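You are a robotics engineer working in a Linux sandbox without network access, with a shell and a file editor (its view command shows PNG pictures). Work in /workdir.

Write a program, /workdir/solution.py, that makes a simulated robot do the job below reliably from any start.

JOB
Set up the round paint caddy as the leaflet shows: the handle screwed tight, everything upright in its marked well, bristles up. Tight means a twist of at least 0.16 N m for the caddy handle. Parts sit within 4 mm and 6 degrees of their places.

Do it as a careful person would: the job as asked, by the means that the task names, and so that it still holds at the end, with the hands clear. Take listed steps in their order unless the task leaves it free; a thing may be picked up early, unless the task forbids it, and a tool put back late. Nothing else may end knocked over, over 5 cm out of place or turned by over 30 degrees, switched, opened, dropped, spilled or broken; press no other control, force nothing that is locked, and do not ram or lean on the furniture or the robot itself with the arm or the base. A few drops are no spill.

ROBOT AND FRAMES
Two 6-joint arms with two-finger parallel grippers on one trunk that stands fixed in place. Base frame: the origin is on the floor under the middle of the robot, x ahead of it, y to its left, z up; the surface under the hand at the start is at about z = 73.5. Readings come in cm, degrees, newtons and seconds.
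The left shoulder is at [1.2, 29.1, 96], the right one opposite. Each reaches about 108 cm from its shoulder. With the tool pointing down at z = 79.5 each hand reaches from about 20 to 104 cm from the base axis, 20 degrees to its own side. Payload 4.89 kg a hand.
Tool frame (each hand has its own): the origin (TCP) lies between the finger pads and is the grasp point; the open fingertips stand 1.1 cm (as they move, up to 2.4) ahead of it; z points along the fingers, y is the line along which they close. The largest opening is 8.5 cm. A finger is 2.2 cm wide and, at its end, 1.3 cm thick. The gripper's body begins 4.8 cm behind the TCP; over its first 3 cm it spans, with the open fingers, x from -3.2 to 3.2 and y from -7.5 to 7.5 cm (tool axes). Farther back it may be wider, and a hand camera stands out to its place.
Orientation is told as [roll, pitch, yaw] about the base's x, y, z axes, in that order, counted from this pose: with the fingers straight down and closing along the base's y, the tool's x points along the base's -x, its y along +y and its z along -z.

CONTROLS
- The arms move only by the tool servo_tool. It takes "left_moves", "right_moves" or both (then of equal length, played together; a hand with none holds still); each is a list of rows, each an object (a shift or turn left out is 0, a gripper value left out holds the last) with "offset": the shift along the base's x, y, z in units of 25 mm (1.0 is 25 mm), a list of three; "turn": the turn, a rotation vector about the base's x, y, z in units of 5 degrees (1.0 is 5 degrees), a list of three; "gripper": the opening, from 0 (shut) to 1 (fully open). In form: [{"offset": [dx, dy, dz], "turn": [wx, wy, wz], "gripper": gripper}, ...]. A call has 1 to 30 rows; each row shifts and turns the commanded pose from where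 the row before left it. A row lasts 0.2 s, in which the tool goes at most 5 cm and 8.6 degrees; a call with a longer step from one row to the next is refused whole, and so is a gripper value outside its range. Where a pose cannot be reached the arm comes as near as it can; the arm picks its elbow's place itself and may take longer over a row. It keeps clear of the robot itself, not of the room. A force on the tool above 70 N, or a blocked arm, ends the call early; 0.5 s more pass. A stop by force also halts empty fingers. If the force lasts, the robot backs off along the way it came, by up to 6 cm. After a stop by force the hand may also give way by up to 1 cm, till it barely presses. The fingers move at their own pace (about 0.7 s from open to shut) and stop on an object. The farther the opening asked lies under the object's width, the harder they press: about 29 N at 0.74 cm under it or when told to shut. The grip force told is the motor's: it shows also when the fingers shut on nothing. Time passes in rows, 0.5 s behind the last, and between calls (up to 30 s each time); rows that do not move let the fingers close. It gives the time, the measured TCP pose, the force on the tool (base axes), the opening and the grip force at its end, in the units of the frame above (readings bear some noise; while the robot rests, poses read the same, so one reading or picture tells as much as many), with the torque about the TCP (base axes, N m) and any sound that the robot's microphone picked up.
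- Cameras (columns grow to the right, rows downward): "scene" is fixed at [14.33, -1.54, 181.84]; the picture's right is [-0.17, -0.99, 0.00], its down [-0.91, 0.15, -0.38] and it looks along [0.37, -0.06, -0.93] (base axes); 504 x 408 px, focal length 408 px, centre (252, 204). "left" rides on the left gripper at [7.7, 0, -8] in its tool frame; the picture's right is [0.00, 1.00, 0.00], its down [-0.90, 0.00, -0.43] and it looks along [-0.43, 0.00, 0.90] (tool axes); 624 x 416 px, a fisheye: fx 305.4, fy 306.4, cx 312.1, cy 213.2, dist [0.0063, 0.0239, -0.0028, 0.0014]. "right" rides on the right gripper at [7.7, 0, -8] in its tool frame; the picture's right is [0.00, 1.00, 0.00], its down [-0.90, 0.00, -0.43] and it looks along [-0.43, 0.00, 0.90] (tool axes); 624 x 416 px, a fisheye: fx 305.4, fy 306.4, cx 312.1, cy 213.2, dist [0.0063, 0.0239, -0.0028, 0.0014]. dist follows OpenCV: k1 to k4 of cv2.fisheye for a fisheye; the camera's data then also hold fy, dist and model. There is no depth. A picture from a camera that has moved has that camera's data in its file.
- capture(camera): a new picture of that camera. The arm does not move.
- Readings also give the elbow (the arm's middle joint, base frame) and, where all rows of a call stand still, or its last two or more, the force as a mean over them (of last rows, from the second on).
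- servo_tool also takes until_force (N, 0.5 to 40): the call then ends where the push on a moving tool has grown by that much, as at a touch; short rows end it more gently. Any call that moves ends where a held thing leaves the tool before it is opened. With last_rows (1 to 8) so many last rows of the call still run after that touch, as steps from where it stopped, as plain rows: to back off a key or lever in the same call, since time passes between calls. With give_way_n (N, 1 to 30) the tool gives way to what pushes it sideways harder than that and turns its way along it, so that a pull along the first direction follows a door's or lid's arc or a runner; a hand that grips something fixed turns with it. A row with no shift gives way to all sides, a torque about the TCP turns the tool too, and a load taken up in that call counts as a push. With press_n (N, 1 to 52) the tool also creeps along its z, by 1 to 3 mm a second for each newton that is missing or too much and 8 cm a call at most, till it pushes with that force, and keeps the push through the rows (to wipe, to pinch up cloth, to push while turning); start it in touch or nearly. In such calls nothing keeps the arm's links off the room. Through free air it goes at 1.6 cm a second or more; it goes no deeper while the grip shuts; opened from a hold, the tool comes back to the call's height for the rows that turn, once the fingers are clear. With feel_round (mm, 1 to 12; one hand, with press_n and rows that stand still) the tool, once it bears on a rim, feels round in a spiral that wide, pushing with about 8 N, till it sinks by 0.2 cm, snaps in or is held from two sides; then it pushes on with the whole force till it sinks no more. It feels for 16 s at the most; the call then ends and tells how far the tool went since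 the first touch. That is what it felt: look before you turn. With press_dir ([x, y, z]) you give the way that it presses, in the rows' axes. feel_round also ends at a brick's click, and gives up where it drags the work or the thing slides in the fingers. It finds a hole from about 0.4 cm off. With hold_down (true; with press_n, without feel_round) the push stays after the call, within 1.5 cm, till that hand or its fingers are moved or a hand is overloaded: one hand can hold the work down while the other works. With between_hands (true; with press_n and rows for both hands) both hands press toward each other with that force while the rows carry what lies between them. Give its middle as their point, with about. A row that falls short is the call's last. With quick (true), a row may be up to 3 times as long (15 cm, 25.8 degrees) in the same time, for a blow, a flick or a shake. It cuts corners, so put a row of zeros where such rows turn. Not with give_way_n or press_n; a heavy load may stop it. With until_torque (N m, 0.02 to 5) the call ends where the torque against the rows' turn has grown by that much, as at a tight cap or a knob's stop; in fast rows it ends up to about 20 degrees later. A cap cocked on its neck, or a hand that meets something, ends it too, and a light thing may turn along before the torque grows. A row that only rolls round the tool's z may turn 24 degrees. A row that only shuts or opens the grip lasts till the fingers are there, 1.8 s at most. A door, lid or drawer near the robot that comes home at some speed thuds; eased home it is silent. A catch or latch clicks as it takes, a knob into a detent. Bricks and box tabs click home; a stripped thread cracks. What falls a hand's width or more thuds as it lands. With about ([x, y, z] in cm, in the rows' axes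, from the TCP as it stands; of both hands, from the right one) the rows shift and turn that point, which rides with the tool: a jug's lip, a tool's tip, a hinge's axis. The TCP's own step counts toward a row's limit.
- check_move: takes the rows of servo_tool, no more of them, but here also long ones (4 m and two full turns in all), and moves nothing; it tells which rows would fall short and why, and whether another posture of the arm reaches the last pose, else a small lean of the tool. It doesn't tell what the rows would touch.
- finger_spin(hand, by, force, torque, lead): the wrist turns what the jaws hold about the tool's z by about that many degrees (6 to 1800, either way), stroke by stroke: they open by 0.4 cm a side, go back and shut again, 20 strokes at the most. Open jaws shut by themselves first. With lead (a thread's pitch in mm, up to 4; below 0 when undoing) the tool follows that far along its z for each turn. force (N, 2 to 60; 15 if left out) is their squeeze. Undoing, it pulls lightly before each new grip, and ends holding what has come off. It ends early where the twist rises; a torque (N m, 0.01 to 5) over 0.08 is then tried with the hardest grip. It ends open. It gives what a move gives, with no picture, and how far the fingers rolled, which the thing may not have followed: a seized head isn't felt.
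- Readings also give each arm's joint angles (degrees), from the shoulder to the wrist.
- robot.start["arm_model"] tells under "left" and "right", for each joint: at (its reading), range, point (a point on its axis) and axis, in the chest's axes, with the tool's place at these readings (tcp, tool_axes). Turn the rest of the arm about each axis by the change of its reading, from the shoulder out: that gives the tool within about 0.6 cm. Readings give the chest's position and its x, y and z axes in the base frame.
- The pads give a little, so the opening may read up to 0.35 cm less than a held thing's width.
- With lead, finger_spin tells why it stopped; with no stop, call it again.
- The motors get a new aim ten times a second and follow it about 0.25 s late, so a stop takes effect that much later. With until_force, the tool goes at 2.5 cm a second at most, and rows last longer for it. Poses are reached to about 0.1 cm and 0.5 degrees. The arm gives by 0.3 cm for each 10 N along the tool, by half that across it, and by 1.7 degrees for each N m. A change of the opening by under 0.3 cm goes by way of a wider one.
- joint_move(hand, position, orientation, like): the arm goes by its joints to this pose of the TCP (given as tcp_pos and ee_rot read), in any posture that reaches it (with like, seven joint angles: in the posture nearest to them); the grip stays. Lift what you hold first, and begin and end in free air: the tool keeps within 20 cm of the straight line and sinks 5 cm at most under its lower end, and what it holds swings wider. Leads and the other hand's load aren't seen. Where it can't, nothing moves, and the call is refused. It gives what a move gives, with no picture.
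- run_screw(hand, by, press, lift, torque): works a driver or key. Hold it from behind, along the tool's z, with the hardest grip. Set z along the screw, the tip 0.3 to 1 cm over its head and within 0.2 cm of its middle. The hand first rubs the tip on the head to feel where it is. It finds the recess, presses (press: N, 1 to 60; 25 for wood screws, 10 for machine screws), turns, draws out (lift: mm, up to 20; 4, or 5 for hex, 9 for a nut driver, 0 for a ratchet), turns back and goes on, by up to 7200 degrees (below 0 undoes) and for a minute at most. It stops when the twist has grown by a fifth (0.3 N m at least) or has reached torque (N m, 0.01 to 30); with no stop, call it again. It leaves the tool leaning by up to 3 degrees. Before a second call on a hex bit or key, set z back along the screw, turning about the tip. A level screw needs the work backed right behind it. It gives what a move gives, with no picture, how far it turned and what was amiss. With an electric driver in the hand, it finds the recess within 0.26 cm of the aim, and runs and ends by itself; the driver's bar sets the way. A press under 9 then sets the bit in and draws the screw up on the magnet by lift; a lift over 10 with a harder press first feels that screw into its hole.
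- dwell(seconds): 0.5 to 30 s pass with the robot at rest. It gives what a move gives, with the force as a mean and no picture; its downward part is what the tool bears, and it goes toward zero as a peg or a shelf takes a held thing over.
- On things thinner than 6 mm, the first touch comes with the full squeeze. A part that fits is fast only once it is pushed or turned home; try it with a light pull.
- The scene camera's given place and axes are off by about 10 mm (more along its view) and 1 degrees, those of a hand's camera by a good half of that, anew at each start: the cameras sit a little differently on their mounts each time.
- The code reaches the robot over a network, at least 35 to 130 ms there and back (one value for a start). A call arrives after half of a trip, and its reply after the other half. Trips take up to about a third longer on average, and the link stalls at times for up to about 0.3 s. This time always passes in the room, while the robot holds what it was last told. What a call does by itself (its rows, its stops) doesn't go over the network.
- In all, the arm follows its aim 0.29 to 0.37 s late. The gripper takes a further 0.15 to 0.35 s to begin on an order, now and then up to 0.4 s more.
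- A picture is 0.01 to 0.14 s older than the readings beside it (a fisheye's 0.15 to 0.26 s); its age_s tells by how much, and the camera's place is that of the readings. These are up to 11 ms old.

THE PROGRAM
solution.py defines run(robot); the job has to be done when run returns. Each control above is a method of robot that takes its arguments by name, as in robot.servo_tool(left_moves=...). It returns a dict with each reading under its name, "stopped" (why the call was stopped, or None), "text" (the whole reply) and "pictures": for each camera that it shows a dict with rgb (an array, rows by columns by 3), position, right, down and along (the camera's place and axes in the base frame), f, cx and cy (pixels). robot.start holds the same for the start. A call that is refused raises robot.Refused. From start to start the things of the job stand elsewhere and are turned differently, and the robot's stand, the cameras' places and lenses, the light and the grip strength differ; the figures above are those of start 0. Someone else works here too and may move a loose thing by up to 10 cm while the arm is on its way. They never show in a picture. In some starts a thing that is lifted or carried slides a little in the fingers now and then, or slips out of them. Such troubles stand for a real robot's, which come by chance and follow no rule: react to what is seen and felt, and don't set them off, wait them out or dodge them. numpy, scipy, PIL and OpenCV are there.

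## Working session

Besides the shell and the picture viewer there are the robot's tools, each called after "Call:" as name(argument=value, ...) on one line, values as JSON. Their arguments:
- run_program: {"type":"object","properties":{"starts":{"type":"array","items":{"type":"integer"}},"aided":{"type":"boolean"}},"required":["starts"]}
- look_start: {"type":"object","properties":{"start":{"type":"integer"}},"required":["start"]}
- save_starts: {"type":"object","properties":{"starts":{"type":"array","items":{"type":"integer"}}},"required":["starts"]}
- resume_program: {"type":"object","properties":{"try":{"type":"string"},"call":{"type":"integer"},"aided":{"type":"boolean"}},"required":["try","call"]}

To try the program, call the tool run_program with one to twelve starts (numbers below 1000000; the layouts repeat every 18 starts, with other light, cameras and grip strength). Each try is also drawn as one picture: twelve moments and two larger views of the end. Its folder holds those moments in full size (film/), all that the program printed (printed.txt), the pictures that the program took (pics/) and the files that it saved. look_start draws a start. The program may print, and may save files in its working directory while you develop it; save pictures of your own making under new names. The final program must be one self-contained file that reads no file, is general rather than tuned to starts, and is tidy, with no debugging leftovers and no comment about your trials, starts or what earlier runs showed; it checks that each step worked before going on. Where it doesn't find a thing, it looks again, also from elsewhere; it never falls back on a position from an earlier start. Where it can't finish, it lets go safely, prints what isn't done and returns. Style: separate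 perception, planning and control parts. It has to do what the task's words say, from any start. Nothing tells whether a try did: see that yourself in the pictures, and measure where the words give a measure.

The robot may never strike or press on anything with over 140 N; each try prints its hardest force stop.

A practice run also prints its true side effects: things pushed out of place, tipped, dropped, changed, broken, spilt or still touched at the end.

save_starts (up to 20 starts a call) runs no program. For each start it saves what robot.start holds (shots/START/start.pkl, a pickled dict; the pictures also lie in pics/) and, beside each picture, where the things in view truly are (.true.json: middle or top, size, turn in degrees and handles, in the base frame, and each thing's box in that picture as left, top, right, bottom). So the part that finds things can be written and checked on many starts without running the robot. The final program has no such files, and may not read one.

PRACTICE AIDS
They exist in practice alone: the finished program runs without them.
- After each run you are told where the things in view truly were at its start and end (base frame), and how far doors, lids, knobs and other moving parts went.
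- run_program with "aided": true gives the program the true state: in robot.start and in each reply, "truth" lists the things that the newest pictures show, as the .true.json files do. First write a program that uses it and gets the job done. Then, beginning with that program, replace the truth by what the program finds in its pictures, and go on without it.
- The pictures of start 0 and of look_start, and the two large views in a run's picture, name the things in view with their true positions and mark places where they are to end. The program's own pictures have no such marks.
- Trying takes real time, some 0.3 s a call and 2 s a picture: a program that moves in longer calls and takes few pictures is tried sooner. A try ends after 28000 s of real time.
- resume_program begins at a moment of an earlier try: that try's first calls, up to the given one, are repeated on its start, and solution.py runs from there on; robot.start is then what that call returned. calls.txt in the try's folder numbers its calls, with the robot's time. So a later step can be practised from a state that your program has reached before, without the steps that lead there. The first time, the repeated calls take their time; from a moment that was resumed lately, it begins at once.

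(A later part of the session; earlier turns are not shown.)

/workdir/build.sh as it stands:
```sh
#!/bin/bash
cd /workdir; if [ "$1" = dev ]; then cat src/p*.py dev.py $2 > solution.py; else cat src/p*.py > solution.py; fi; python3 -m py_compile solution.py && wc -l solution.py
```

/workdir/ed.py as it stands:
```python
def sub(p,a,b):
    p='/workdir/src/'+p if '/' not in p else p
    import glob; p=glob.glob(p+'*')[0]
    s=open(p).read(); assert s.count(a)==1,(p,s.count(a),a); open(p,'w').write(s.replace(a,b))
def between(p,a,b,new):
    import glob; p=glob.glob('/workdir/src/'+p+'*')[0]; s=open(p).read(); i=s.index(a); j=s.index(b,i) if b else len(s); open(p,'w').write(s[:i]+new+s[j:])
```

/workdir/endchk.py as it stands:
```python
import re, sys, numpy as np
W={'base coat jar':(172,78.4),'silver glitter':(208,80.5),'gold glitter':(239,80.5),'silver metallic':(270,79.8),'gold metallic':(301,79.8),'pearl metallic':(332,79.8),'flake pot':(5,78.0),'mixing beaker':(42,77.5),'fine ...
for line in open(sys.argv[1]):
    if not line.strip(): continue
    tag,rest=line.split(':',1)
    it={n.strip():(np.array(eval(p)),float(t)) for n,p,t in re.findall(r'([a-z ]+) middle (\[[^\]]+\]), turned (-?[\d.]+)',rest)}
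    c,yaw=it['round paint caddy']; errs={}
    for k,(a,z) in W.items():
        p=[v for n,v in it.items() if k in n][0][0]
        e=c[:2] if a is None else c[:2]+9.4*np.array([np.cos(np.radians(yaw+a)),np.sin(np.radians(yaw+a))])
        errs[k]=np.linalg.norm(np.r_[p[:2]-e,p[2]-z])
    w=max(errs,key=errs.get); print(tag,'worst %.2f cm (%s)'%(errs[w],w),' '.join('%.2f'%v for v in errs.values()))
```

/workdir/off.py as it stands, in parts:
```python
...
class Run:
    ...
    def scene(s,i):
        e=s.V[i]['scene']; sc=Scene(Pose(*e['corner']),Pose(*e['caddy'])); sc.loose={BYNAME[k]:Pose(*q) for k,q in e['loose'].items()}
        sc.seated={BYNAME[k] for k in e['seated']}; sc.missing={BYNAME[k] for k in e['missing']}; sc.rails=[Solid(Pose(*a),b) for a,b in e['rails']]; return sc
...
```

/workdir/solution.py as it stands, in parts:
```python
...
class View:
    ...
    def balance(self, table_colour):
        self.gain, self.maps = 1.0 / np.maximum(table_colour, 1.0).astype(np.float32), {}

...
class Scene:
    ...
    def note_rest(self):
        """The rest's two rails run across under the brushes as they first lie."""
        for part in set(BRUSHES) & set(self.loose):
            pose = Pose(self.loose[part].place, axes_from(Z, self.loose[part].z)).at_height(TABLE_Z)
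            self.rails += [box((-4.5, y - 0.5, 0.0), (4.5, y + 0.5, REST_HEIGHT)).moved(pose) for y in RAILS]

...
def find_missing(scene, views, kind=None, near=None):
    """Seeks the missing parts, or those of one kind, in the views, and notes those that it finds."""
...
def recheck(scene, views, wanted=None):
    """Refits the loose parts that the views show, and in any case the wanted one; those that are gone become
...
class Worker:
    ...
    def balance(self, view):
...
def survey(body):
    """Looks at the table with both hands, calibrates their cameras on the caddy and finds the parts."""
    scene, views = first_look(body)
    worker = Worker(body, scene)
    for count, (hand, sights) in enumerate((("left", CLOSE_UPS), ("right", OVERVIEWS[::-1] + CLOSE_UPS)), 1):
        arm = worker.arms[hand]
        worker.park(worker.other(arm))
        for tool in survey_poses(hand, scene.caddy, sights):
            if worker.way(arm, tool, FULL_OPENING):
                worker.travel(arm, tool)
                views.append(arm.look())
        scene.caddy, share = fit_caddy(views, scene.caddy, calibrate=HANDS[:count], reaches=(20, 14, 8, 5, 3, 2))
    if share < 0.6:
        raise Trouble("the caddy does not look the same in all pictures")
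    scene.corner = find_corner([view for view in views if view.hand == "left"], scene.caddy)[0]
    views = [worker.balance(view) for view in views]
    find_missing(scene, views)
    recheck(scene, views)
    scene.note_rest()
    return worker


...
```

```bash
cd /workdir && cp -r src src_v031 && python3 - <<'E'
from ed import *
sub('p4', """    views = [worker.balance(view) for view in views]
    find_missing(scene, views)
    recheck(scene, views)
    scene.note_rest()""", """    find_missing(scene, [worker.balance(view) for view in views])
    scene.note_rest()""")
E
diff -r src src_v031; ./build.sh; awk 'length>120' solution.py; grep -n "truth\|open(\|pickle\|log(" solution.py | grep -v "np.log" | head
```

```text
diff -r src/p4_job.py src_v031/p4_job.py
56c56,58
<     find_missing(scene, [worker.balance(view) for view in views])
---
>     views = [worker.balance(view) for view in views]
>     find_missing(scene, views)
>     recheck(scene, views)
2353 solution.py
```

Call:
run_program(starts=[500,501,502,503,504,505])

```text
start 500: the program ran to its end; ended at 1199 s after 637 calls; force stops 0; side effects: none; picture: runs/032_start500/film.png
truly, at the start (base frame, cm): round paint caddy middle [73.1, -0.7, 76.3], turned -92.0 degrees; sealed base coat jar middle [60.5, -19.3, 77.2], turned -94.0 degrees; sealed silver glitter bottle middle [63.5, 30.7, 79.3], turned 118.0 degrees; sealed gold glitter bottle middle [62.5, -37.0, 79.3], turned 5.0 degrees; sealed silver metallic bottle middle [66.3, -29.5, 78.6], turned -8.0 degrees; sealed gold metallic bottle middle [63.8, 46.0, 78.6], turned 150.0 degrees; sealed pearl metallic bottle middle [64.7, 20.0, 78.6], turned -94.0 degrees; sealed flake pot middle [74.7, 17.7, 76.8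], turned -24.0 degrees; blue mixing beaker middle [72.5, 32.4, 76.3], turned -91.0 degrees; fine detail brush middle [91.8, -25.3, 75.1], turned 0.0 degrees; narrow chip brush middle [87.3, -25.3, 75.1], turned 0.0 degrees; wide chip brush middle [80.5, -25.2, 75.1], turned 0.0 degrees; caddy handle middle [70.0, -20.0, 79.1], turned 98.0 degrees; leaflet middle [88.9, 37.0, 86.8], turned -90.0 degrees; brass knob middle [63.0, -49.5, 74.4], turned 90.0 degrees; brass knob middle [70.0, -49.5, 74.4], turned 90.0 degrees
truly, at the end (base frame, cm): round paint caddy middle [73.1, -0.7, 76.3], turned -92.0 degrees; sealed base coat jar middle [74.7, 8.6, 78.4], turned -85.0 degrees; sealed silver glitter bottle middle [69.0, 7.8, 80.5], turned 143.0 degrees; sealed gold glitter bottle middle [65.2, 4.5, 80.5], turned 36.0 degrees; sealed silver metallic bottle middle [63.6, -0.3, 79.8], turned 97.0 degrees; sealed gold metallic bottle middle [64.8, -5.3, 79.8], turned 104.0 degrees; sealed pearl metallic bottle middle [68.3, -8.8, 79.8], turned -139.0 degrees; sealed flake pot middle [73.5, -10.0, 78.0], turned 9.0 degrees; blue mixing beaker middle [79.2, -7.9, 77.5], turned -80.0 degrees; fine detail brush middle [82.0, -3.6, 83.1], turned 47.0 degrees; narrow chip brush middle [82.5, 0.4, 83.1], turned 97.0 degrees; wide chip brush middle [80.2, 5.4, 83.1], turned 131.0 degrees; caddy handle middle [73.1, -0.7, 83.5], turned 118.0 degrees; brass knob middle [63.0, -49.5, 74.4], turned 90.0 degrees; easel mast middle [69.0, -55.5, 74.2], turned -90.0 degrees; easel mast middle [69.0, -60.5, 74.2], turned -90.0 degrees
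Trying again: the base coat jar slipped out of the fingers.
Trying again: the silver metallic slipped out of the fingers.
Trying again: the silver metallic slipped out of the fingers.
The caddy is set up.

start 501: the program ran to its end; ended at 992 s after 490 calls; force stops 0; side effects: none; picture: runs/032_start501/film.png
truly, at the start (base frame, cm): round paint caddy middle [78.5, -6.0, 76.3], turned -90.0 degrees; sealed base coat jar middle [67.2, -25.5, 77.2], turned 139.0 degrees; sealed silver glitter bottle middle [68.5, 13.4, 79.3], turned -152.0 degrees; sealed gold glitter bottle middle [68.5, -37.2, 79.3], turned -155.0 degrees; sealed silver metallic bottle middle [82.3, -42.8, 78.6], turned -66.0 degrees; sealed gold metallic bottle middle [78.9, 11.5, 78.6], turned 114.0 degrees; sealed pearl metallic bottle middle [64.9, 25.2, 78.6], turned -91.0 degrees; sealed flake pot middle [72.3, 34.8, 76.8], turned -77.0 degrees; blue mixing beaker middle [77.4, 22.2, 76.3], turned -103.0 degrees; fine detail brush middle [97.0, -32.6, 75.1], turned -12.0 degrees; narrow chip brush middle [92.6, -31.6, 75.1], turned -12.0 degrees; wide chip brush middle [85.9, -30.2, 75.1], turned -12.0 degrees; caddy handle middle [66.6, -43.6, 79.1], turned -72.0 degrees; brass knob middle [68.0, -54.5, 74.4], turned 90.0 degrees; brass knob middle [75.0, -54.5, 74.4], turned 90.0 degrees; easel mast middle [74.0, -60.5, 74.2], turned -90.0 degrees
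truly, at the end (base frame, cm): round paint caddy middle [78.5, -6.0, 76.3], turned -90.0 degrees; sealed base coat jar middle [79.8, 3.4, 78.4], turned 176.0 degrees; sealed silver glitter bottle middle [74.2, 2.3, 80.5], turned -154.0 degrees; sealed gold glitter bottle middle [70.4, -1.1, 80.5], turned -109.0 degrees; sealed silver metallic bottle middle [69.1, -6.0, 79.8], turned 40.0 degrees; sealed gold metallic bottle middle [70.4, -10.9, 79.8], turned 145.0 degrees; sealed pearl metallic bottle middle [74.2, -14.3, 79.8], turned -133.0 degrees; sealed flake pot middle [79.3, -15.4, 78.0], turned -87.0 degrees; blue mixing beaker middle [84.7, -13.0, 77.5], turned -91.0 degrees; fine detail brush middle [87.5, -8.6, 83.1], turned 14.0 degrees; narrow chip brush middle [87.8, -4.5, 83.1], turned 99.0 degrees; wide chip brush middle [85.4, 0.4, 83.1], turned 133.0 degrees; caddy handle middle [78.5, -6.0, 83.5], turned -63.0 degrees; brass knob middle [68.0, -54.5, 74.4], turned 90.0 degrees; easel mast middle [74.0, -60.5, 74.2], turned -90.0 degrees; brass knob middle [75.0, -54.5, 74.4], turned 90.0 degrees
The caddy is set up.

start 502: the program ran to its end; ended at 1161 s after 578 calls; force stops 0; side effects: none; picture: runs/032_start502/film.png
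truly, at the start (base frame, cm): round paint caddy middle [62.2, 3.8, 76.3], turned -92.0 degrees; sealed base coat jar middle [80.5, -1.7, 77.2], turned 93.0 degrees; sealed silver glitter bottle middle [60.9, 22.8, 79.3], turned -33.0 degrees; sealed gold glitter bottle middle [55.1, -24.4, 79.3], turned -176.0 degrees; sealed silver metallic bottle middle [58.8, -36.8, 78.6], turned -12.0 degrees; sealed gold metallic bottle middle [49.6, 21.7, 78.6], turned -85.0 degrees; sealed pearl metallic bottle middle [60.0, 29.3, 78.6], turned -122.0 degrees; sealed flake pot middle [61.8, 41.1, 76.8], turned 153.0 degrees; blue mixing beaker middle [53.5, 37.8, 76.3], turned 39.0 degrees; fine detail brush middle [74.7, -22.8, 75.1], turned -7.0 degrees; narrow chip brush middle [70.3, -22.3, 75.1], turned -7.0 degrees; wide chip brush middle [63.5, -21.5, 75.1], turned -7.0 degrees; caddy handle middle [55.1, -14.7, 79.1], turned -106.0 degrees; leaflet middle [78.3, 41.9, 86.8], turned -88.0 degrees; brush rest middle [68.4, -21.0, 74.3], turned -97.0 degrees; brass knob middle [60.0, -44.5, 74.4], turned 90.0 degrees
truly, at the end (base frame, cm): round paint caddy middle [62.2, 3.8, 76.3], turned -93.0 degrees; sealed base coat jar middle [63.9, 13.0, 78.4], turned 127.0 degrees; sealed silver glitter bottle middle [58.1, 12.2, 80.5], turned -73.0 degrees; sealed gold glitter bottle middle [54.3, 9.0, 80.5], turned -149.0 degrees; sealed silver metallic bottle middle [52.7, 4.2, 79.8], turned 94.0 degrees; sealed gold metallic bottle middle [53.8, -0.7, 79.8], turned -101.0 degrees; sealed pearl metallic bottle middle [57.4, -4.4, 79.8], turned -122.0 degrees; sealed flake pot middle [62.5, -5.5, 78.0], turned 124.0 degrees; blue mixing beaker middle [68.2, -3.5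, 77.5], turned 13.0 degrees; fine detail brush middle [71.1, 0.8, 83.1], turned -93.0 degrees; narrow chip brush middle [71.5, 4.8, 83.1], turned 97.0 degrees; wide chip brush middle [69.3, 9.9, 83.1], turned 131.0 degrees; caddy handle middle [62.2, 3.8, 83.5], turned -83.0 degrees; brass knob middle [53.0, -44.5, 74.4], turned 90.0 degrees; easel mast middle [59.0, -50.5, 74.2], turned -90.0 degrees; easel mast middle [59.0, -55.5, 74.2], turned -90.0 degrees
Trying again: the silver glitter slipped out of the fingers.
The caddy is set up.

start 503: the program ran to its end; ended at 989 s after 487 calls; force stops 0; side effects: none; picture: runs/032_start503/film.png
truly, at the start (base frame, cm): round paint caddy middle [73.5, -11.0, 76.3], turned -90.0 degrees; sealed base coat jar middle [69.8, -35.3, 77.2], turned -69.0 degrees; sealed silver glitter bottle middle [71.4, 30.6, 79.3], turned 135.0 degrees; sealed gold glitter bottle middle [60.8, -34.8, 79.3], turned 90.0 degrees; sealed silver metallic bottle middle [60.0, -50.2, 78.6], turned 138.0 degrees; sealed gold metallic bottle middle [67.5, 7.3, 78.6], turned 127.0 degrees; sealed pearl metallic bottle middle [69.0, 22.7, 78.6], turned -91.0 degrees; sealed flake pot middle [72.9, 16.1, 76.8], turned 15.0 degrees; blue mixing beaker middle [64.0, 16.0, 76.3], turned -160.0 degrees; fine detail brush middle [91.2, -38.0, 75.1], turned -16.0 degrees; narrow chip brush middle [86.9, -36.8, 75.1], turned -16.0 degrees; wide chip brush middle [80.4, -34.9, 75.1], turned -16.0 degrees; caddy handle middle [68.4, -49.4, 79.1], turned -105.0 degrees; brass knob middle [63.0, -59.5, 74.4], turned 90.0 degrees; brass knob middle [70.0, -59.5, 74.4], turned 90.0 degrees; easel mast middle [69.0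, -65.5, 74.2], turned -90.0 degrees
truly, at the end (base frame, cm): round paint caddy middle [73.5, -11.0, 76.3], turned -90.0 degrees; sealed base coat jar middle [74.8, -1.7, 78.4], turned -16.0 degrees; sealed silver glitter bottle middle [69.1, -2.6, 80.5], turned 148.0 degrees; sealed gold glitter bottle middle [65.5, -6.1, 80.5], turned 104.0 degrees; sealed silver metallic bottle middle [64.0, -10.9, 79.8], turned -101.0 degrees; sealed gold metallic bottle middle [65.5, -15.8, 79.8], turned 113.0 degrees; sealed pearl metallic bottle middle [69.0, -19.3, 79.8], turned -119.0 degrees; sealed flake pot middle [74.4, -20.3, 78.0], turned -74.0 degrees; blue mixing beaker middle [79.8, -17.9, 77.5], turned -179.0 degrees; fine detail brush middle [82.5, -13.6, 83.1], turned 30.0 degrees; narrow chip brush middle [82.8, -9.5, 83.1], turned 99.0 degrees; wide chip brush middle [80.4, -4.6, 83.1], turned 133.0 degrees; caddy handle middle [73.5, -11.0, 83.5], turned -64.0 degrees; brass knob middle [63.0, -59.5, 74.4], turned 90.0 degrees; brass knob middle [70.0, -59.5, 74.4], turned 90.0 degrees; easel mast middle [69.0, -65.5, 74.2], turned -90.0 degrees
The caddy is set up.

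start 504: the program ran to its end; ended at 993 s after 484 calls; force stops 0; side effects: none; picture: runs/032_start504/film.png
truly, at the start (base frame, cm): round paint caddy middle [58.5, -6.0, 76.3], turned -90.0 degrees; sealed base coat jar middle [43.1, -26.6, 77.2], turned 142.0 degrees; sealed silver glitter bottle middle [52.8, 27.6, 79.3], turned -42.0 degrees; sealed gold glitter bottle middle [50.8, -46.4, 79.3], turned 131.0 degrees; sealed silver metallic bottle middle [50.5, -24.3, 78.6], turned -87.0 degrees; sealed gold metallic bottle middle [53.1, 11.4, 78.6], turned 113.0 degrees; sealed pearl metallic bottle middle [51.5, 18.2, 78.6], turned 6.0 degrees; sealed flake pot middle [49.0, 40.1, 76.8], turned -11.0 degrees; blue mixing beaker middle [44.5, 18.8, 76.3], turned -174.0 degrees; fine detail brush middle [72.1, -29.3, 75.1], turned 10.0 degrees; narrow chip brush middle [67.7, -30.1, 75.1], turned 10.0 degrees; wide chip brush middle [61.0, -31.3, 75.1], turned 10.0 degrees; caddy handle middle [61.5, -44.3, 79.1], turned -122.0 degrees; little moon picture middle [69.5, -56.5, 79.8], turned -90.0 degrees; brass knob middle [55.0, -54.5, 74.4], turned 90.0 degrees; easel mast middle [54.0, -60.5, 74.2], turned -90.0 degrees
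truly, at the end (base frame, cm): round paint caddy middle [58.5, -6.0, 76.3], turned -90.0 degrees; sealed base coat jar middle [59.9, 3.2, 78.4], turned 133.0 degrees; sealed silver glitter bottle middle [54.1, 2.3, 80.5], turned -59.0 degrees; sealed gold glitter bottle middle [50.4, -1.1, 80.5], turned -170.0 degrees; sealed silver metallic bottle middle [49.1, -6.1, 79.8], turned -132.0 degrees; sealed gold metallic bottle middle [50.4, -10.9, 79.8], turned 100.0 degrees; sealed pearl metallic bottle middle [54.1, -14.3, 79.8], turned -52.0 degrees; sealed flake pot middle [59.4, -15.4, 78.0], turned -36.0 degrees; blue mixing beaker middle [64.8, -12.9, 77.5], turned 147.0 degrees; fine detail brush middle [67.5, -8.5, 83.1], turned -89.0 degrees; narrow chip brush middle [67.7, -4.5, 83.1], turned -81.0 degrees; wide chip brush middle [65.3, 0.4, 83.1], turned -47.0 degrees; caddy handle middle [58.5, -6.0, 83.5], turned -87.0 degrees; brass knob middle [48.0, -54.5, 74.4], turned 90.0 degrees; brass knob middle [55.0, -54.5, 74.4], turned 90.0 degrees; easel mast middle [54.0, -60.5, 74.2], turned -90.0 degrees
Trying again: the fingers did not get hold of the mixing beaker.
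The caddy is set up.

start 505: the program ran to its end; ended at 1014 s after 525 calls; force stops 0; side effects: none; picture: runs/032_start505/film.png
truly, at the start (base frame, cm): round paint caddy middle [70.0, 10.1, 76.3], turned -92.0 degrees; sealed base coat jar middle [57.9, -11.2, 77.2], turned 10.0 degrees; sealed silver glitter bottle middle [57.5, 33.5, 79.3], turned 127.0 degrees; sealed gold glitter bottle middle [59.0, -21.6, 79.3], turned -149.0 degrees; sealed silver metallic bottle middle [65.4, -31.7, 78.6], turned 179.0 degrees; sealed gold metallic bottle middle [65.0, 47.3, 78.6], turned 63.0 degrees; sealed pearl metallic bottle middle [57.5, 41.2, 78.6], turned -107.0 degrees; sealed flake pot middle [68.6, 32.1, 76.8], turned -98.0 degrees; blue mixing beaker middle [65.3, 57.5, 76.3], turned -167.0 degrees; fine detail brush middle [85.6, -14.6, 75.1], turned -2.0 degrees; narrow chip brush middle [81.1, -14.4, 75.1], turned -2.0 degrees; wide chip brush middle [74.3, -14.1, 75.1], turned -2.0 degrees; caddy handle middle [64.8, -14.9, 79.1], turned 82.0 degrees; leaflet middle [83.1, 48.2, 86.8], turned -90.0 degrees; brass knob middle [58.0, -39.5, 74.4], turned 90.0 degrees; brass knob middle [65.0, -39.5, 74.4], turned 90.0 degrees
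truly, at the end (base frame, cm): round paint caddy middle [70.0, 10.1, 76.3], turned -92.0 degrees; sealed base coat jar middle [71.6, 19.3, 78.4], turned 61.0 degrees; sealed silver glitter bottle middle [66.0, 18.6, 80.5], turned 107.0 degrees; sealed gold glitter bottle middle [62.2, 15.2, 80.5], turned -122.0 degrees; sealed silver metallic bottle middle [60.7, 10.4, 79.8], turned -93.0 degrees; sealed gold metallic bottle middle [61.7, 5.5, 79.8], turned 16.0 degrees; sealed pearl metallic bottle middle [65.2, 2.1, 79.8], turned -122.0 degrees; sealed flake pot middle [70.5, 0.8, 78.0], turned -111.0 degrees; blue mixing beaker middle [76.0, 2.9, 77.5], turned 159.0 degrees; fine detail brush middle [78.9, 7.2, 83.1], turned -156.0 degrees; narrow chip brush middle [79.3, 11.3, 83.1], turned 97.0 degrees; wide chip brush middle [77.1, 16.3, 83.1], turned 130.0 degrees; caddy handle middle [70.0, 10.1, 83.5], turned 101.0 degrees; easel base middle [62.5, -64.0, 76.1], turned -90.0 degrees; easel mast middle [64.0, -50.5, 74.2], turned -90.0 degrees; brass knob middle [58.0, -39.5, 74.4], turned 90.0 degrees
The caddy is set up.
```

```bash
cd /workdir && cat > end500.txt <<'E'
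500: round paint caddy middle [73.1, -0.7, 76.3], turned -92.0 degrees; sealed base coat jar middle [74.7, 8.6, 78.4], turned -85.0 degrees; sealed silver glitter bottle middle [69.0, 7.8, 80.5], turned 143.0 degrees; sealed gold glitter bottle middle [65.2, 4.5, 80.5], turned 36.0 degrees; sealed silver metallic bottle middle [63.6, -0.3, 79.8], turned 97.0 degrees; sealed gold metallic bottle middle [64.8, -5.3, 79.8], turned 104.0 degrees; sealed pearl metallic bottle middle [68.3, -8.8, 79.8], turned -139.0 degrees; sealed flake pot middle [73.5, -10.0, 78.0], turned 9.0 degrees; blue mixing beaker middle [79.2, -7.9, 77.5], turned -80.0 degrees; fine detail brush middle [82.0, -3.6, 83.1], turned 47.0 degrees; narrow chip brush middle [82.5, 0.4, 83.1], turned 97.0 degrees; wide chip brush middle [80.2, 5.4, 83.1], turned 131.0 degrees; caddy handle middle [73.1, -0.7, 83.5], turned 118.0 degrees
501: round paint caddy middle [78.5, -6.0, 76.3], turned -90.0 degrees; sealed base coat jar middle [79.8, 3.4, 78.4], turned 176.0 degrees; sealed silver glitter bottle middle [74.2, 2.3, 80.5], turned -154.0 degrees; sealed gold glitter bottle middle [70.4, -1.1, 80.5], turned -109.0 degrees; sealed silver metallic bottle middle [69.1, -6.0, 79.8], turned 40.0 degrees; sealed gold metallic bottle middle [70.4, -10.9, 79.8], turned 145.0 degrees; sealed pearl metallic bottle middle [74.2, -14.3, 79.8], turned -133.0 degrees; sealed flake pot middle [79.3, -15.4, 78.0], turned -87.0 degrees; blue mixing beaker middle [84.7, -13.0, 77.5], turned -91.0 degrees; fine detail brush middle [87.5, -8.6, 83.1], turned 14.0 degrees; narrow chip brush middle [87.8, -4.5, 83.1], turned 99.0 degrees; wide chip brush middle [85.4, 0.4, 83.1], turned 133.0 degrees; caddy handle middle [78.5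, -6.0, 83.5], turned -63.0 degrees
502: round paint caddy middle [62.2, 3.8, 76.3], turned -93.0 degrees; sealed base coat jar middle [63.9, 13.0, 78.4], turned 127.0 degrees; sealed silver glitter bottle middle [58.1, 12.2, 80.5], turned -73.0 degrees; sealed gold glitter bottle middle [54.3, 9.0, 80.5], turned -149.0 degrees; sealed silver metallic bottle middle [52.7, 4.2, 79.8], turned 94.0 degrees; sealed gold metallic bottle middle [53.8, -0.7, 79.8], turned -101.0 degrees; sealed pearl metallic bottle middle [57.4, -4.4, 79.8], turned -122.0 degrees; sealed flake pot middle [62.5, -5.5, 78.0], turned 124.0 degrees; blue mixing beaker middle [68.2, -3.5, 77.5], turned 13.0 degrees; fine detail brush middle [71.1, 0.8, 83.1], turned -93.0 degrees; narrow chip brush middle [71.5, 4.8, 83.1], turned 97.0 degrees; wide chip brush middle [69.3, 9.9, 83.1], turned 131.0 degrees; caddy handle middle [62.2, 3.8, 83.5], turned -83.0 degrees
503: round paint caddy middle [73.5, -11.0, 76.3], turned -90.0 degrees; sealed base coat jar middle [74.8, -1.7, 78.4], turned -16.0 degrees; sealed silver glitter bottle middle [69.1, -2.6, 80.5], turned 148.0 degrees; sealed gold glitter bottle middle [65.5, -6.1, 80.5], turned 104.0 degrees; sealed silver metallic bottle middle [64.0, -10.9, 79.8], turned -101.0 degrees; sealed gold metallic bottle middle [65.5, -15.8, 79.8], turned 113.0 degrees; sealed pearl metallic bottle middle [69.0, -19.3, 79.8], turned -119.0 degrees; sealed flake pot middle [74.4, -20.3, 78.0], turned -74.0 degrees; blue mixing beaker middle [79.8, -17.9, 77.5], turned -179.0 degrees; fine detail brush middle [82.5, -13.6, 83.1], turned 30.0 degrees; narrow chip brush middle [82.8, -9.5, 83.1], turned 99.0 degrees; wide chip brush middle [80.4, -4.6, 83.1],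 turned 133.0 degrees; caddy handle middle [73.5, -11.0, 83.5], turned -64.0 degrees
504: round paint caddy middle [58.5, -6.0, 76.3], turned -90.0 degrees; sealed base coat jar middle [59.9, 3.2, 78.4], turned 133.0 degrees; sealed silver glitter bottle middle [54.1, 2.3, 80.5], turned -59.0 degrees; sealed gold glitter bottle middle [50.4, -1.1, 80.5], turned -170.0 degrees; sealed silver metallic bottle middle [49.1, -6.1, 79.8], turned -132.0 degrees; sealed gold metallic bottle middle [50.4, -10.9, 79.8], turned 100.0 degrees; sealed pearl metallic bottle middle [54.1, -14.3, 79.8], turned -52.0 degrees; sealed flake pot middle [59.4, -15.4, 78.0], turned -36.0 degrees; blue mixing beaker middle [64.8, -12.9, 77.5], turned 147.0 degrees; fine detail brush middle [67.5, -8.5, 83.1], turned -89.0 degrees; narrow chip brush middle [67.7, -4.5, 83.1], turned -81.0 degrees; wide chip brush middle [65.3, 0.4, 83.1], turned -47.0 degrees; caddy handle middle [58.5, -6.0, 83.5], turned -87.0 degrees
505: round paint caddy middle [70.0, 10.1, 76.3], turned -92.0 degrees; sealed base coat jar middle [71.6, 19.3, 78.4], turned 61.0 degrees; sealed silver glitter bottle middle [66.0, 18.6, 80.5], turned 107.0 degrees; sealed gold glitter bottle middle [62.2, 15.2, 80.5], turned -122.0 degrees; sealed silver metallic bottle middle [60.7, 10.4, 79.8], turned -93.0 degrees; sealed gold metallic bottle middle [61.7, 5.5, 79.8], turned 16.0 degrees; sealed pearl metallic bottle middle [65.2, 2.1, 79.8], turned -122.0 degrees; sealed flake pot middle [70.5, 0.8, 78.0], turned -111.0 degrees; blue mixing beaker middle [76.0, 2.9, 77.5], turned 159.0 degrees; fine detail brush middle [78.9, 7.2, 83.1], turned -156.0 degrees; narrow chip brush middle [79.3, 11.3, 83.1], turned 97.0 degrees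; wide chip brush middle [77.1, 16.3, 83.1], turned 130.0 degrees; caddy handle middle [70.0, 10.1, 83.5], turned 101.0 degrees
E
python3 endchk.py end500.txt; ls runs/032_start500; ls runs/032_start500/film
```

```text
500 worst 0.13 cm (silver metallic) 0.05 0.06 0.08 0.13 0.09 0.11 0.13 0.06 0.04 0.08 0.07 0.00
501 worst 0.11 cm (silver glitter) 0.09 0.11 0.07 0.00 0.07 0.11 0.04 0.09 0.04 0.03 0.03 0.00
502 worst 0.17 cm (silver glitter) 0.10 0.17 0.12 0.15 0.13 0.15 0.10 0.08 0.06 0.05 0.12 0.00
503 worst 0.14 cm (silver metallic) 0.01 0.10 0.08 0.14 0.07 0.09 0.10 0.09 0.04 0.03 0.03 0.00
504 worst 0.14 cm (base coat jar) 0.14 0.01 0.07 0.10 0.07 0.01 0.09 0.09 0.10 0.09 0.08 0.00
505 worst 0.17 cm (pearl metallic) 0.07 0.13 0.09 0.10 0.09 0.17 0.09 0.04 0.04 0.06 0.03 0.00
calls.txt
film
film.png
pics
printed.txt
solution.py
00_0s.png
01_26s.png
02_63s.png
03_97s.png
04_232s.png
05_291s.png
06_404s.png
07_501s.png
08_624s.png
09_771s.png
10_1057s.png
11_1199s.png
```

View /workdir/runs/032_start500/film.png

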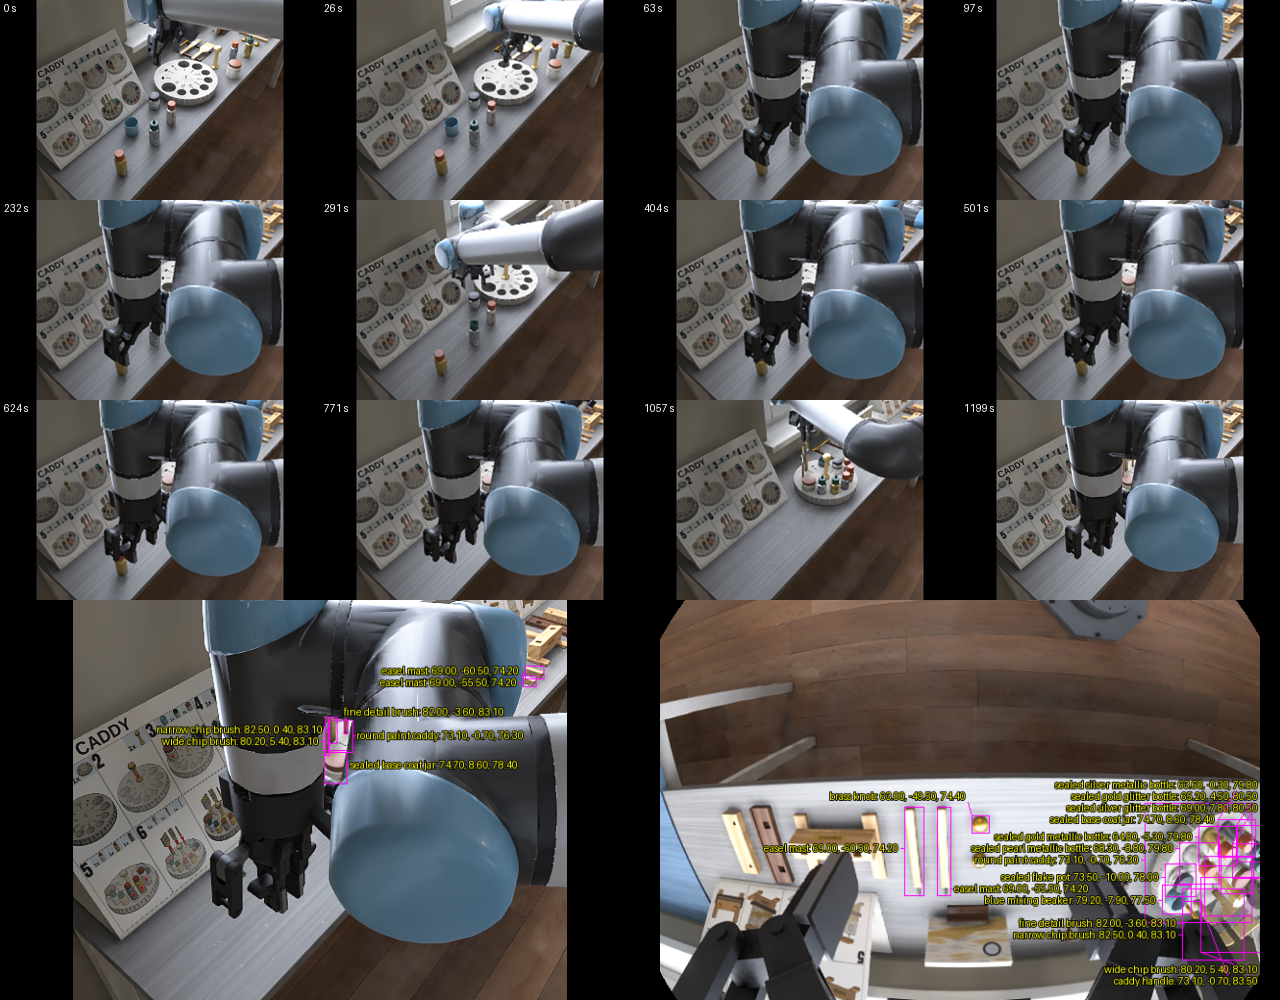

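Call:
run_program(starts=[506,507,508,509,510,511])

```text
start 506: the program ran to its end; ended at 1022 s after 541 calls; force stops 0; side effects: none; picture: runs/033_start506/film.png
truly, at the start (base frame, cm): round paint caddy middle [72.1, -0.2, 76.3], turned -87.0 degrees; sealed base coat jar middle [61.2, -19.3, 77.2], turned 74.0 degrees; sealed silver glitter bottle middle [66.8, 45.0, 79.3], turned -136.0 degrees; sealed gold glitter bottle middle [72.0, -36.7, 79.3], turned -108.0 degrees; sealed silver metallic bottle middle [71.2, -24.0, 78.6], turned 123.0 degrees; sealed gold metallic bottle middle [66.2, 21.2, 78.6], turned 80.0 degrees; sealed pearl metallic bottle middle [62.9, 27.3, 78.6], turned -119.0 degrees; sealed flake pot middle [74.1, 18.8, 76.8], turned 21.0 degrees; blue mixing beaker middle [66.6, 35.0, 76.3], turned 132.0 degrees; fine detail brush middle [91.3, -24.1, 75.1], turned 6.0 degrees; narrow chip brush middle [86.9, -24.6, 75.1], turned 6.0 degrees; wide chip brush middle [80.1, -25.3, 75.1], turned 6.0 degrees; caddy handle middle [65.5, -41.1, 79.1], turned 89.0 degrees; brass knob middle [63.0, -49.5, 74.4], turned 90.0 degrees; brass knob middle [70.0, -49.5, 74.4], turned 90.0 degrees; easel mast middle [69.0, -55.5, 74.2], turned -90.0 degrees
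truly, at the end (base frame, cm): round paint caddy middle [72.1, -0.2, 76.3], turned -87.0 degrees; sealed base coat jar middle [72.9, 9.2, 78.4], turned 85.0 degrees; sealed silver glitter bottle middle [67.1, 7.9, 80.5], turned -120.0 degrees; sealed gold glitter bottle middle [63.8, 4.2, 80.5], turned -75.0 degrees; sealed silver metallic bottle middle [62.7, -0.6, 79.8], turned -144.0 degrees; sealed gold metallic bottle middle [64.3, -5.4, 79.8], turned 54.0 degrees; sealed pearl metallic bottle middle [68.1, -8.7, 79.8], turned -98.0 degrees; sealed flake pot middle [73.4, -9.4, 78.0], turned 29.0 degrees; blue mixing beaker middle [78.8, -6.8, 77.5], turned 102.0 degrees; fine detail brush middle [81.3, -2.3, 83.1], turned 48.0 degrees; narrow chip brush middle [81.2, 1.8, 83.1], turned 102.0 degrees; wide chip brush middle [78.6, 6.6, 83.1], turned 136.0 degrees; caddy handle middle [72.1, -0.2, 83.5], turned 130.0 degrees; brass knob middle [63.0, -49.5, 74.4], turned 90.0 degrees; easel mast middle [69.0, -55.5, 74.2], turned -90.0 degrees; easel mast middle [69.0, -60.5, 74.2], turned -90.0 degrees
The caddy is set up.

start 507: the program ran to its end; ended at 906 s after 449 calls; force stops 0; side effects: none; picture: runs/033_start507/film.png
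truly, at the start (base frame, cm): round paint caddy middle [74.0, 0.4, 76.3], turned -94.0 degrees; sealed base coat jar middle [67.5, -40.6, 77.2], turned -164.0 degrees; sealed silver glitter bottle middle [74.8, 42.8, 79.3], turned 55.0 degrees; sealed gold glitter bottle middle [72.0, -21.8, 79.3], turned -58.0 degrees; sealed silver metallic bottle middle [60.2, -26.1, 78.6], turned 84.0 degrees; sealed gold metallic bottle middle [67.2, 37.6, 78.6], turned 159.0 degrees; sealed pearl metallic bottle middle [60.0, 31.5, 78.6], turned -46.0 degrees; sealed flake pot middle [61.8, 21.5, 76.8], turned -106.0 degrees; blue mixing beaker middle [72.0, 26.4, 76.3], turned 69.0 degrees; fine detail brush middle [92.3, -23.9, 75.1], turned 13.0 degrees; narrow chip brush middle [87.9, -25.0, 75.1], turned 13.0 degrees; wide chip brush middle [81.3, -26.5, 75.1], turned 13.0 degrees; caddy handle middle [61.1, -18.7, 79.1], turned -76.0 degrees; leaflet middle [88.9, 37.0, 86.8], turned -90.0 degrees; brass knob middle [63.0, -49.5, 74.4], turned 90.0 degrees; brass knob middle [70.0, -49.5, 74.4], turned 90.0 degrees
truly, at the end (base frame, cm): round paint caddy middle [74.0, 0.4, 76.3], turned -94.0 degrees; sealed base coat jar middle [76.0, 9.6, 78.4], turned -131.0 degrees; sealed silver glitter bottle middle [70.3, 9.1, 80.5], turned 65.0 degrees; sealed gold glitter bottle middle [66.4, 5.8, 80.5], turned -34.0 degrees; sealed silver metallic bottle middle [64.7, 1.1, 79.8], turned 169.0 degrees; sealed gold metallic bottle middle [65.7, -3.9, 79.8], turned 111.0 degrees; sealed pearl metallic bottle middle [69.2, -7.5, 79.8], turned -48.0 degrees; sealed flake pot middle [74.2, -9.0, 78.0], turned -135.0 degrees; blue mixing beaker middle [79.8, -7.0, 77.5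], turned 47.0 degrees; fine detail brush middle [82.9, -2.6, 83.1], turned -159.0 degrees; narrow chip brush middle [83.4, 1.3, 83.1], turned 95.0 degrees; wide chip brush middle [81.2, 6.4, 83.1], turned 130.0 degrees; caddy handle middle [74.0, 0.4, 83.5], turned -57.0 degrees; brass knob middle [63.0, -49.5, 74.4], turned 90.0 degrees; easel mast middle [69.0, -55.5, 74.2], turned -90.0 degrees; easel mast middle [69.0, -60.5, 74.2], turned -90.0 degrees
The caddy is set up.

start 508: the program ran to its end; ended at 1084 s after 544 calls; force stops 0; side effects: none; picture: runs/033_start508/film.png
truly, at the start (base frame, cm): round paint caddy middle [82.1, -8.8, 76.3], turned -90.0 degrees; sealed base coat jar middle [68.2, -32.6, 77.2], turned -75.0 degrees; sealed silver glitter bottle middle [75.9, 8.8, 79.3], turned 50.0 degrees; sealed gold glitter bottle middle [65.1, -49.5, 79.3], turned -100.0 degrees; sealed silver metallic bottle middle [66.9, -41.7, 78.6], turned -12.0 degrees; sealed gold metallic bottle middle [76.7, 28.2, 78.6], turned 88.0 degrees; sealed pearl metallic bottle middle [78.1, 19.3, 78.6], turned -156.0 degrees; sealed flake pot middle [69.4, 29.0, 76.8], turned -94.0 degrees; blue mixing beaker middle [68.8, 16.0, 76.3], turned 98.0 degrees; fine detail brush middle [95.2, -41.4, 75.1], turned -17.0 degrees; narrow chip brush middle [90.9, -40.0, 75.1], turned -17.0 degrees; wide chip brush middle [84.4, -38.0, 75.1], turned -17.0 degrees; caddy handle middle [75.5, -30.0, 79.1], turned -82.0 degrees; brass knob middle [68.0, -59.5, 74.4], turned 90.0 degrees; brass knob middle [75.0, -59.5, 74.4], turned 90.0 degrees; easel mast middle [74.0, -65.5, 74.2], turned -90.0 degrees
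truly, at the end (base frame, cm): round paint caddy middle [82.1, -8.8, 76.3], turned -90.0 degrees; sealed base coat jar middle [83.3, 0.6, 78.4], turned -8.0 degrees; sealed silver glitter bottle middle [77.5, -0.5, 80.5], turned 93.0 degrees; sealed gold glitter bottle middle [74.0, -3.9, 80.5], turned -40.0 degrees; sealed silver metallic bottle middle [72.6, -8.8, 79.8], turned 93.0 degrees; sealed gold metallic bottle middle [74.0, -13.8, 79.8], turned 58.0 degrees; sealed pearl metallic bottle middle [77.6, -17.1, 79.8], turned -169.0 degrees; sealed flake pot middle [82.8, -18.2, 78.0], turned -119.0 degrees; blue mixing beaker middle [88.5, -15.8, 77.5], turned 81.0 degrees; fine detail brush middle [91.1, -11.4, 83.1], turned 60.0 degrees; narrow chip brush middle [91.4, -7.4, 83.1], turned 99.0 degrees; wide chip brush middle [88.9, -2.4, 83.1], turned 134.0 degrees; caddy handle middle [82.1, -8.8, 83.5], turned -60.0 degrees; brass knob middle [68.0, -59.5, 74.4], turned 90.0 degrees; brass knob middle [75.0, -59.5, 74.4], turned 90.0 degrees; easel mast middle [74.0, -65.5, 74.2], turned -90.0 degrees
The caddy is set up.

start 509: the program ran to its end; ended at 1187 s after 633 calls; force stops 0; side effects: none; picture: runs/033_start509/film.png
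truly, at the start (base frame, cm): round paint caddy middle [68.5, -1.0, 76.3], turned -90.0 degrees; sealed base coat jar middle [58.3, -23.1, 77.2], turned 4.0 degrees; sealed silver glitter bottle middle [60.5, 40.3, 79.3], turned 162.0 degrees; sealed gold glitter bottle middle [54.3, -40.5, 79.3], turned 7.0 degrees; sealed silver metallic bottle middle [56.0, -33.3, 78.6], turned 133.0 degrees; sealed gold metallic bottle middle [60.0, 29.7, 78.6], turned -43.0 degrees; sealed pearl metallic bottle middle [53.3, 23.8, 78.6], turned 112.0 degrees; sealed flake pot middle [61.8, 17.9, 76.8], turned 165.0 degrees; blue mixing beaker middle [68.5, 38.4, 76.3], turned 129.0 degrees; fine detail brush middle [83.9, -24.5, 75.1], turned 5.0 degrees; narrow chip brush middle [79.4, -24.8, 75.1], turned 5.0 degrees; wide chip brush middle [72.7, -25.4, 75.1], turned 5.0 degrees; caddy handle middle [80.1, -37.4, 79.1], turned -85.0 degrees; brass knob middle [58.0, -49.5, 74.4], turned 90.0 degrees; brass knob middle [65.0, -49.5, 74.4], turned 90.0 degrees; easel mast middle [64.0, -55.5, 74.2], turned -90.0 degrees
truly, at the end (base frame, cm): round paint caddy middle [68.5, -1.0, 76.3], turned -90.0 degrees; sealed base coat jar middle [69.7, 8.3, 78.4], turned 31.0 degrees; sealed silver glitter bottle middle [64.1, 7.4, 80.5], turned 175.0 degrees; sealed gold glitter bottle middle [60.4, 3.9, 80.5], turned 5.0 degrees; sealed silver metallic bottle middle [59.1, -0.9, 79.8], turned -136.0 degrees; sealed gold metallic bottle middle [60.3, -5.9, 79.8], turned -73.0 degrees; sealed pearl metallic bottle middle [64.1, -9.4, 79.8], turned 84.0 degrees; sealed flake pot middle [69.3, -10.5, 78.0], turned 140.0 degrees; blue mixing beaker middle [74.8, -8.0, 77.5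], turned 96.0 degrees; fine detail brush middle [77.5, -3.6, 83.1], turned 89.0 degrees; narrow chip brush middle [77.8, 0.5, 83.1], turned -81.0 degrees; wide chip brush middle [75.3, 5.4, 83.1], turned -47.0 degrees; caddy handle middle [68.5, -1.0, 83.5], turned -89.0 degrees; brass knob middle [58.0, -49.5, 74.4], turned 90.0 degrees; easel mast middle [64.0, -55.5, 74.2], turned -90.0 degrees; brass knob middle [65.0, -49.5, 74.4], turned 90.0 degrees
Trying again: the caddy handle does not go into its place.
The caddy is set up.

start 510: the program ran to its end; ended at 1135 s after 560 calls; force stops 0; side effects: none; picture: runs/033_start510/film.png
truly, at the start (base frame, cm): round paint caddy middle [61.1, 4.6, 76.3], turned -92.0 degrees; sealed base coat jar middle [60.6, -22.9, 77.2], turned -106.0 degrees; sealed silver glitter bottle middle [55.2, 31.4, 79.3], turned 147.0 degrees; sealed gold glitter bottle middle [57.8, -34.8, 79.3], turned -81.0 degrees; sealed silver metallic bottle middle [82.4, -2.9, 78.6], turned -132.0 degrees; sealed gold metallic bottle middle [65.2, 25.2, 78.6], turned -5.0 degrees; sealed pearl metallic bottle middle [63.2, 35.4, 78.6], turned -9.0 degrees; sealed flake pot middle [58.8, 23.7, 76.8], turned -116.0 degrees; blue mixing beaker middle [59.1, 43.6, 76.3], turned 2.0 degrees; fine detail brush middle [81.5, -22.7, 75.1], turned -3.0 degrees; narrow chip brush middle [77.0, -22.5, 75.1], turned -3.0 degrees; wide chip brush middle [70.2, -22.1, 75.1], turned -3.0 degrees; caddy handle middle [53.9, -13.2, 79.1], turned 16.0 degrees; brass knob middle [53.0, -44.5, 74.4], turned 90.0 degrees; brass knob middle [60.0, -44.5, 74.4], turned 90.0 degrees; little moon picture middle [74.5, -46.5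, 79.8], turned -90.0 degrees
truly, at the end (base frame, cm): round paint caddy middle [61.1, 4.6, 76.3], turned -92.0 degrees; sealed base coat jar middle [62.8, 14.0, 78.4], turned -67.0 degrees; sealed silver glitter bottle middle [57.0, 13.1, 80.5], turned 178.0 degrees; sealed gold glitter bottle middle [53.3, 9.8, 80.5], turned 108.0 degrees; sealed silver metallic bottle middle [51.7, 5.1, 79.8], turned -90.0 degrees; sealed gold metallic bottle middle [52.9, 0.1, 79.8], turned -39.0 degrees; sealed pearl metallic bottle middle [56.3, -3.5, 79.8], turned -9.0 degrees; sealed flake pot middle [61.6, -4.7, 78.0], turned -112.0 degrees; blue mixing beaker middle [67.1, -2.5, 77.5], turned -3.0 degrees; fine detail brush middle [70.0, 1.7, 83.1], turned -137.0 degrees; narrow chip brush middle [70.5, 5.7, 83.1], turned -84.0 degrees; wide chip brush middle [68.2, 10.8, 83.1], turned -49.0 degrees; caddy handle middle [61.1, 4.6, 83.5], turned 40.0 degrees; brass knob middle [53.0, -44.5, 74.4], turned 90.0 degrees; easel mast middle [59.0, -50.5, 74.2], turned -90.0 degrees; easel mast middle [59.0, -55.5, 74.2], turned -90.0 degrees
Trying again: the base coat jar slipped out of the fingers.
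Trying again: the gold glitter slipped out of the fingers.
The caddy is set up.

start 511: the program ran to its end; ended at 925 s after 477 calls; force stops 0; side effects: none; picture: runs/033_start511/film.png
truly, at the start (base frame, cm): round paint caddy middle [68.5, -11.0, 76.3], turned -90.0 degrees; sealed base coat jar middle [66.2, -32.6, 77.2], turned 179.0 degrees; sealed silver glitter bottle middle [52.3, 21.4, 79.3], turned 61.0 degrees; sealed gold glitter bottle middle [63.5, -46.1, 79.3], turned 174.0 degrees; sealed silver metallic bottle middle [56.2, -49.4, 78.6], turned 74.0 degrees; sealed gold metallic bottle middle [55.1, 8.0, 78.6], turned 149.0 degrees; sealed pearl metallic bottle middle [67.3, 19.4, 78.6], turned 4.0 degrees; sealed flake pot middle [59.8, 15.4, 76.8], turned -79.0 degrees; blue mixing beaker middle [60.2, 34.4, 76.3], turned 70.0 degrees; fine detail brush middle [87.0, -38.7, 75.1], turned -3.0 degrees; narrow chip brush middle [82.5, -38.5, 75.1], turned -3.0 degrees; wide chip brush middle [75.7, -38.1, 75.1], turned -3.0 degrees; caddy handle middle [59.4, -36.9, 79.1], turned 157.0 degrees; brass knob middle [58.0, -59.5, 74.4], turned 90.0 degrees; leaflet middle [84.0, 27.3, 86.8], turned -92.0 degrees; brass knob middle [65.0, -59.5, 74.4], turned 90.0 degrees
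truly, at the end (base frame, cm): round paint caddy middle [68.5, -11.0, 76.3], turned -90.0 degrees; sealed base coat jar middle [69.8, -1.8, 78.4], turned -159.0 degrees; sealed silver glitter bottle middle [64.1, -2.7, 80.5], turned 44.0 degrees; sealed gold glitter bottle middle [60.5, -6.2, 80.5], turned -157.0 degrees; sealed silver metallic bottle middle [59.0, -10.9, 79.8], turned -167.0 degrees; sealed gold metallic bottle middle [60.4, -15.8, 79.8], turned 139.0 degrees; sealed pearl metallic bottle middle [64.0, -19.2, 79.8], turned 21.0 degrees; sealed flake pot middle [69.3, -20.3, 78.0], turned -105.0 degrees; blue mixing beaker middle [74.8, -18.0, 77.5], turned 53.0 degrees; fine detail brush middle [77.5, -13.5, 83.1], turned 71.0 degrees; narrow chip brush middle [77.8, -9.6, 83.1], turned -81.0 degrees; wide chip brush middle [75.4, -4.6, 83.1], turned -47.0 degrees; caddy handle middle [68.5, -11.0, 83.5], turned -162.0 degrees; brass knob middle [58.0, -59.5, 74.4], turned 90.0 degrees; brass knob middle [65.0, -59.5, 74.4], turned 90.0 degrees; easel mast middle [64.0, -65.5, 74.2], turned -90.0 degrees
The caddy is set up.
```

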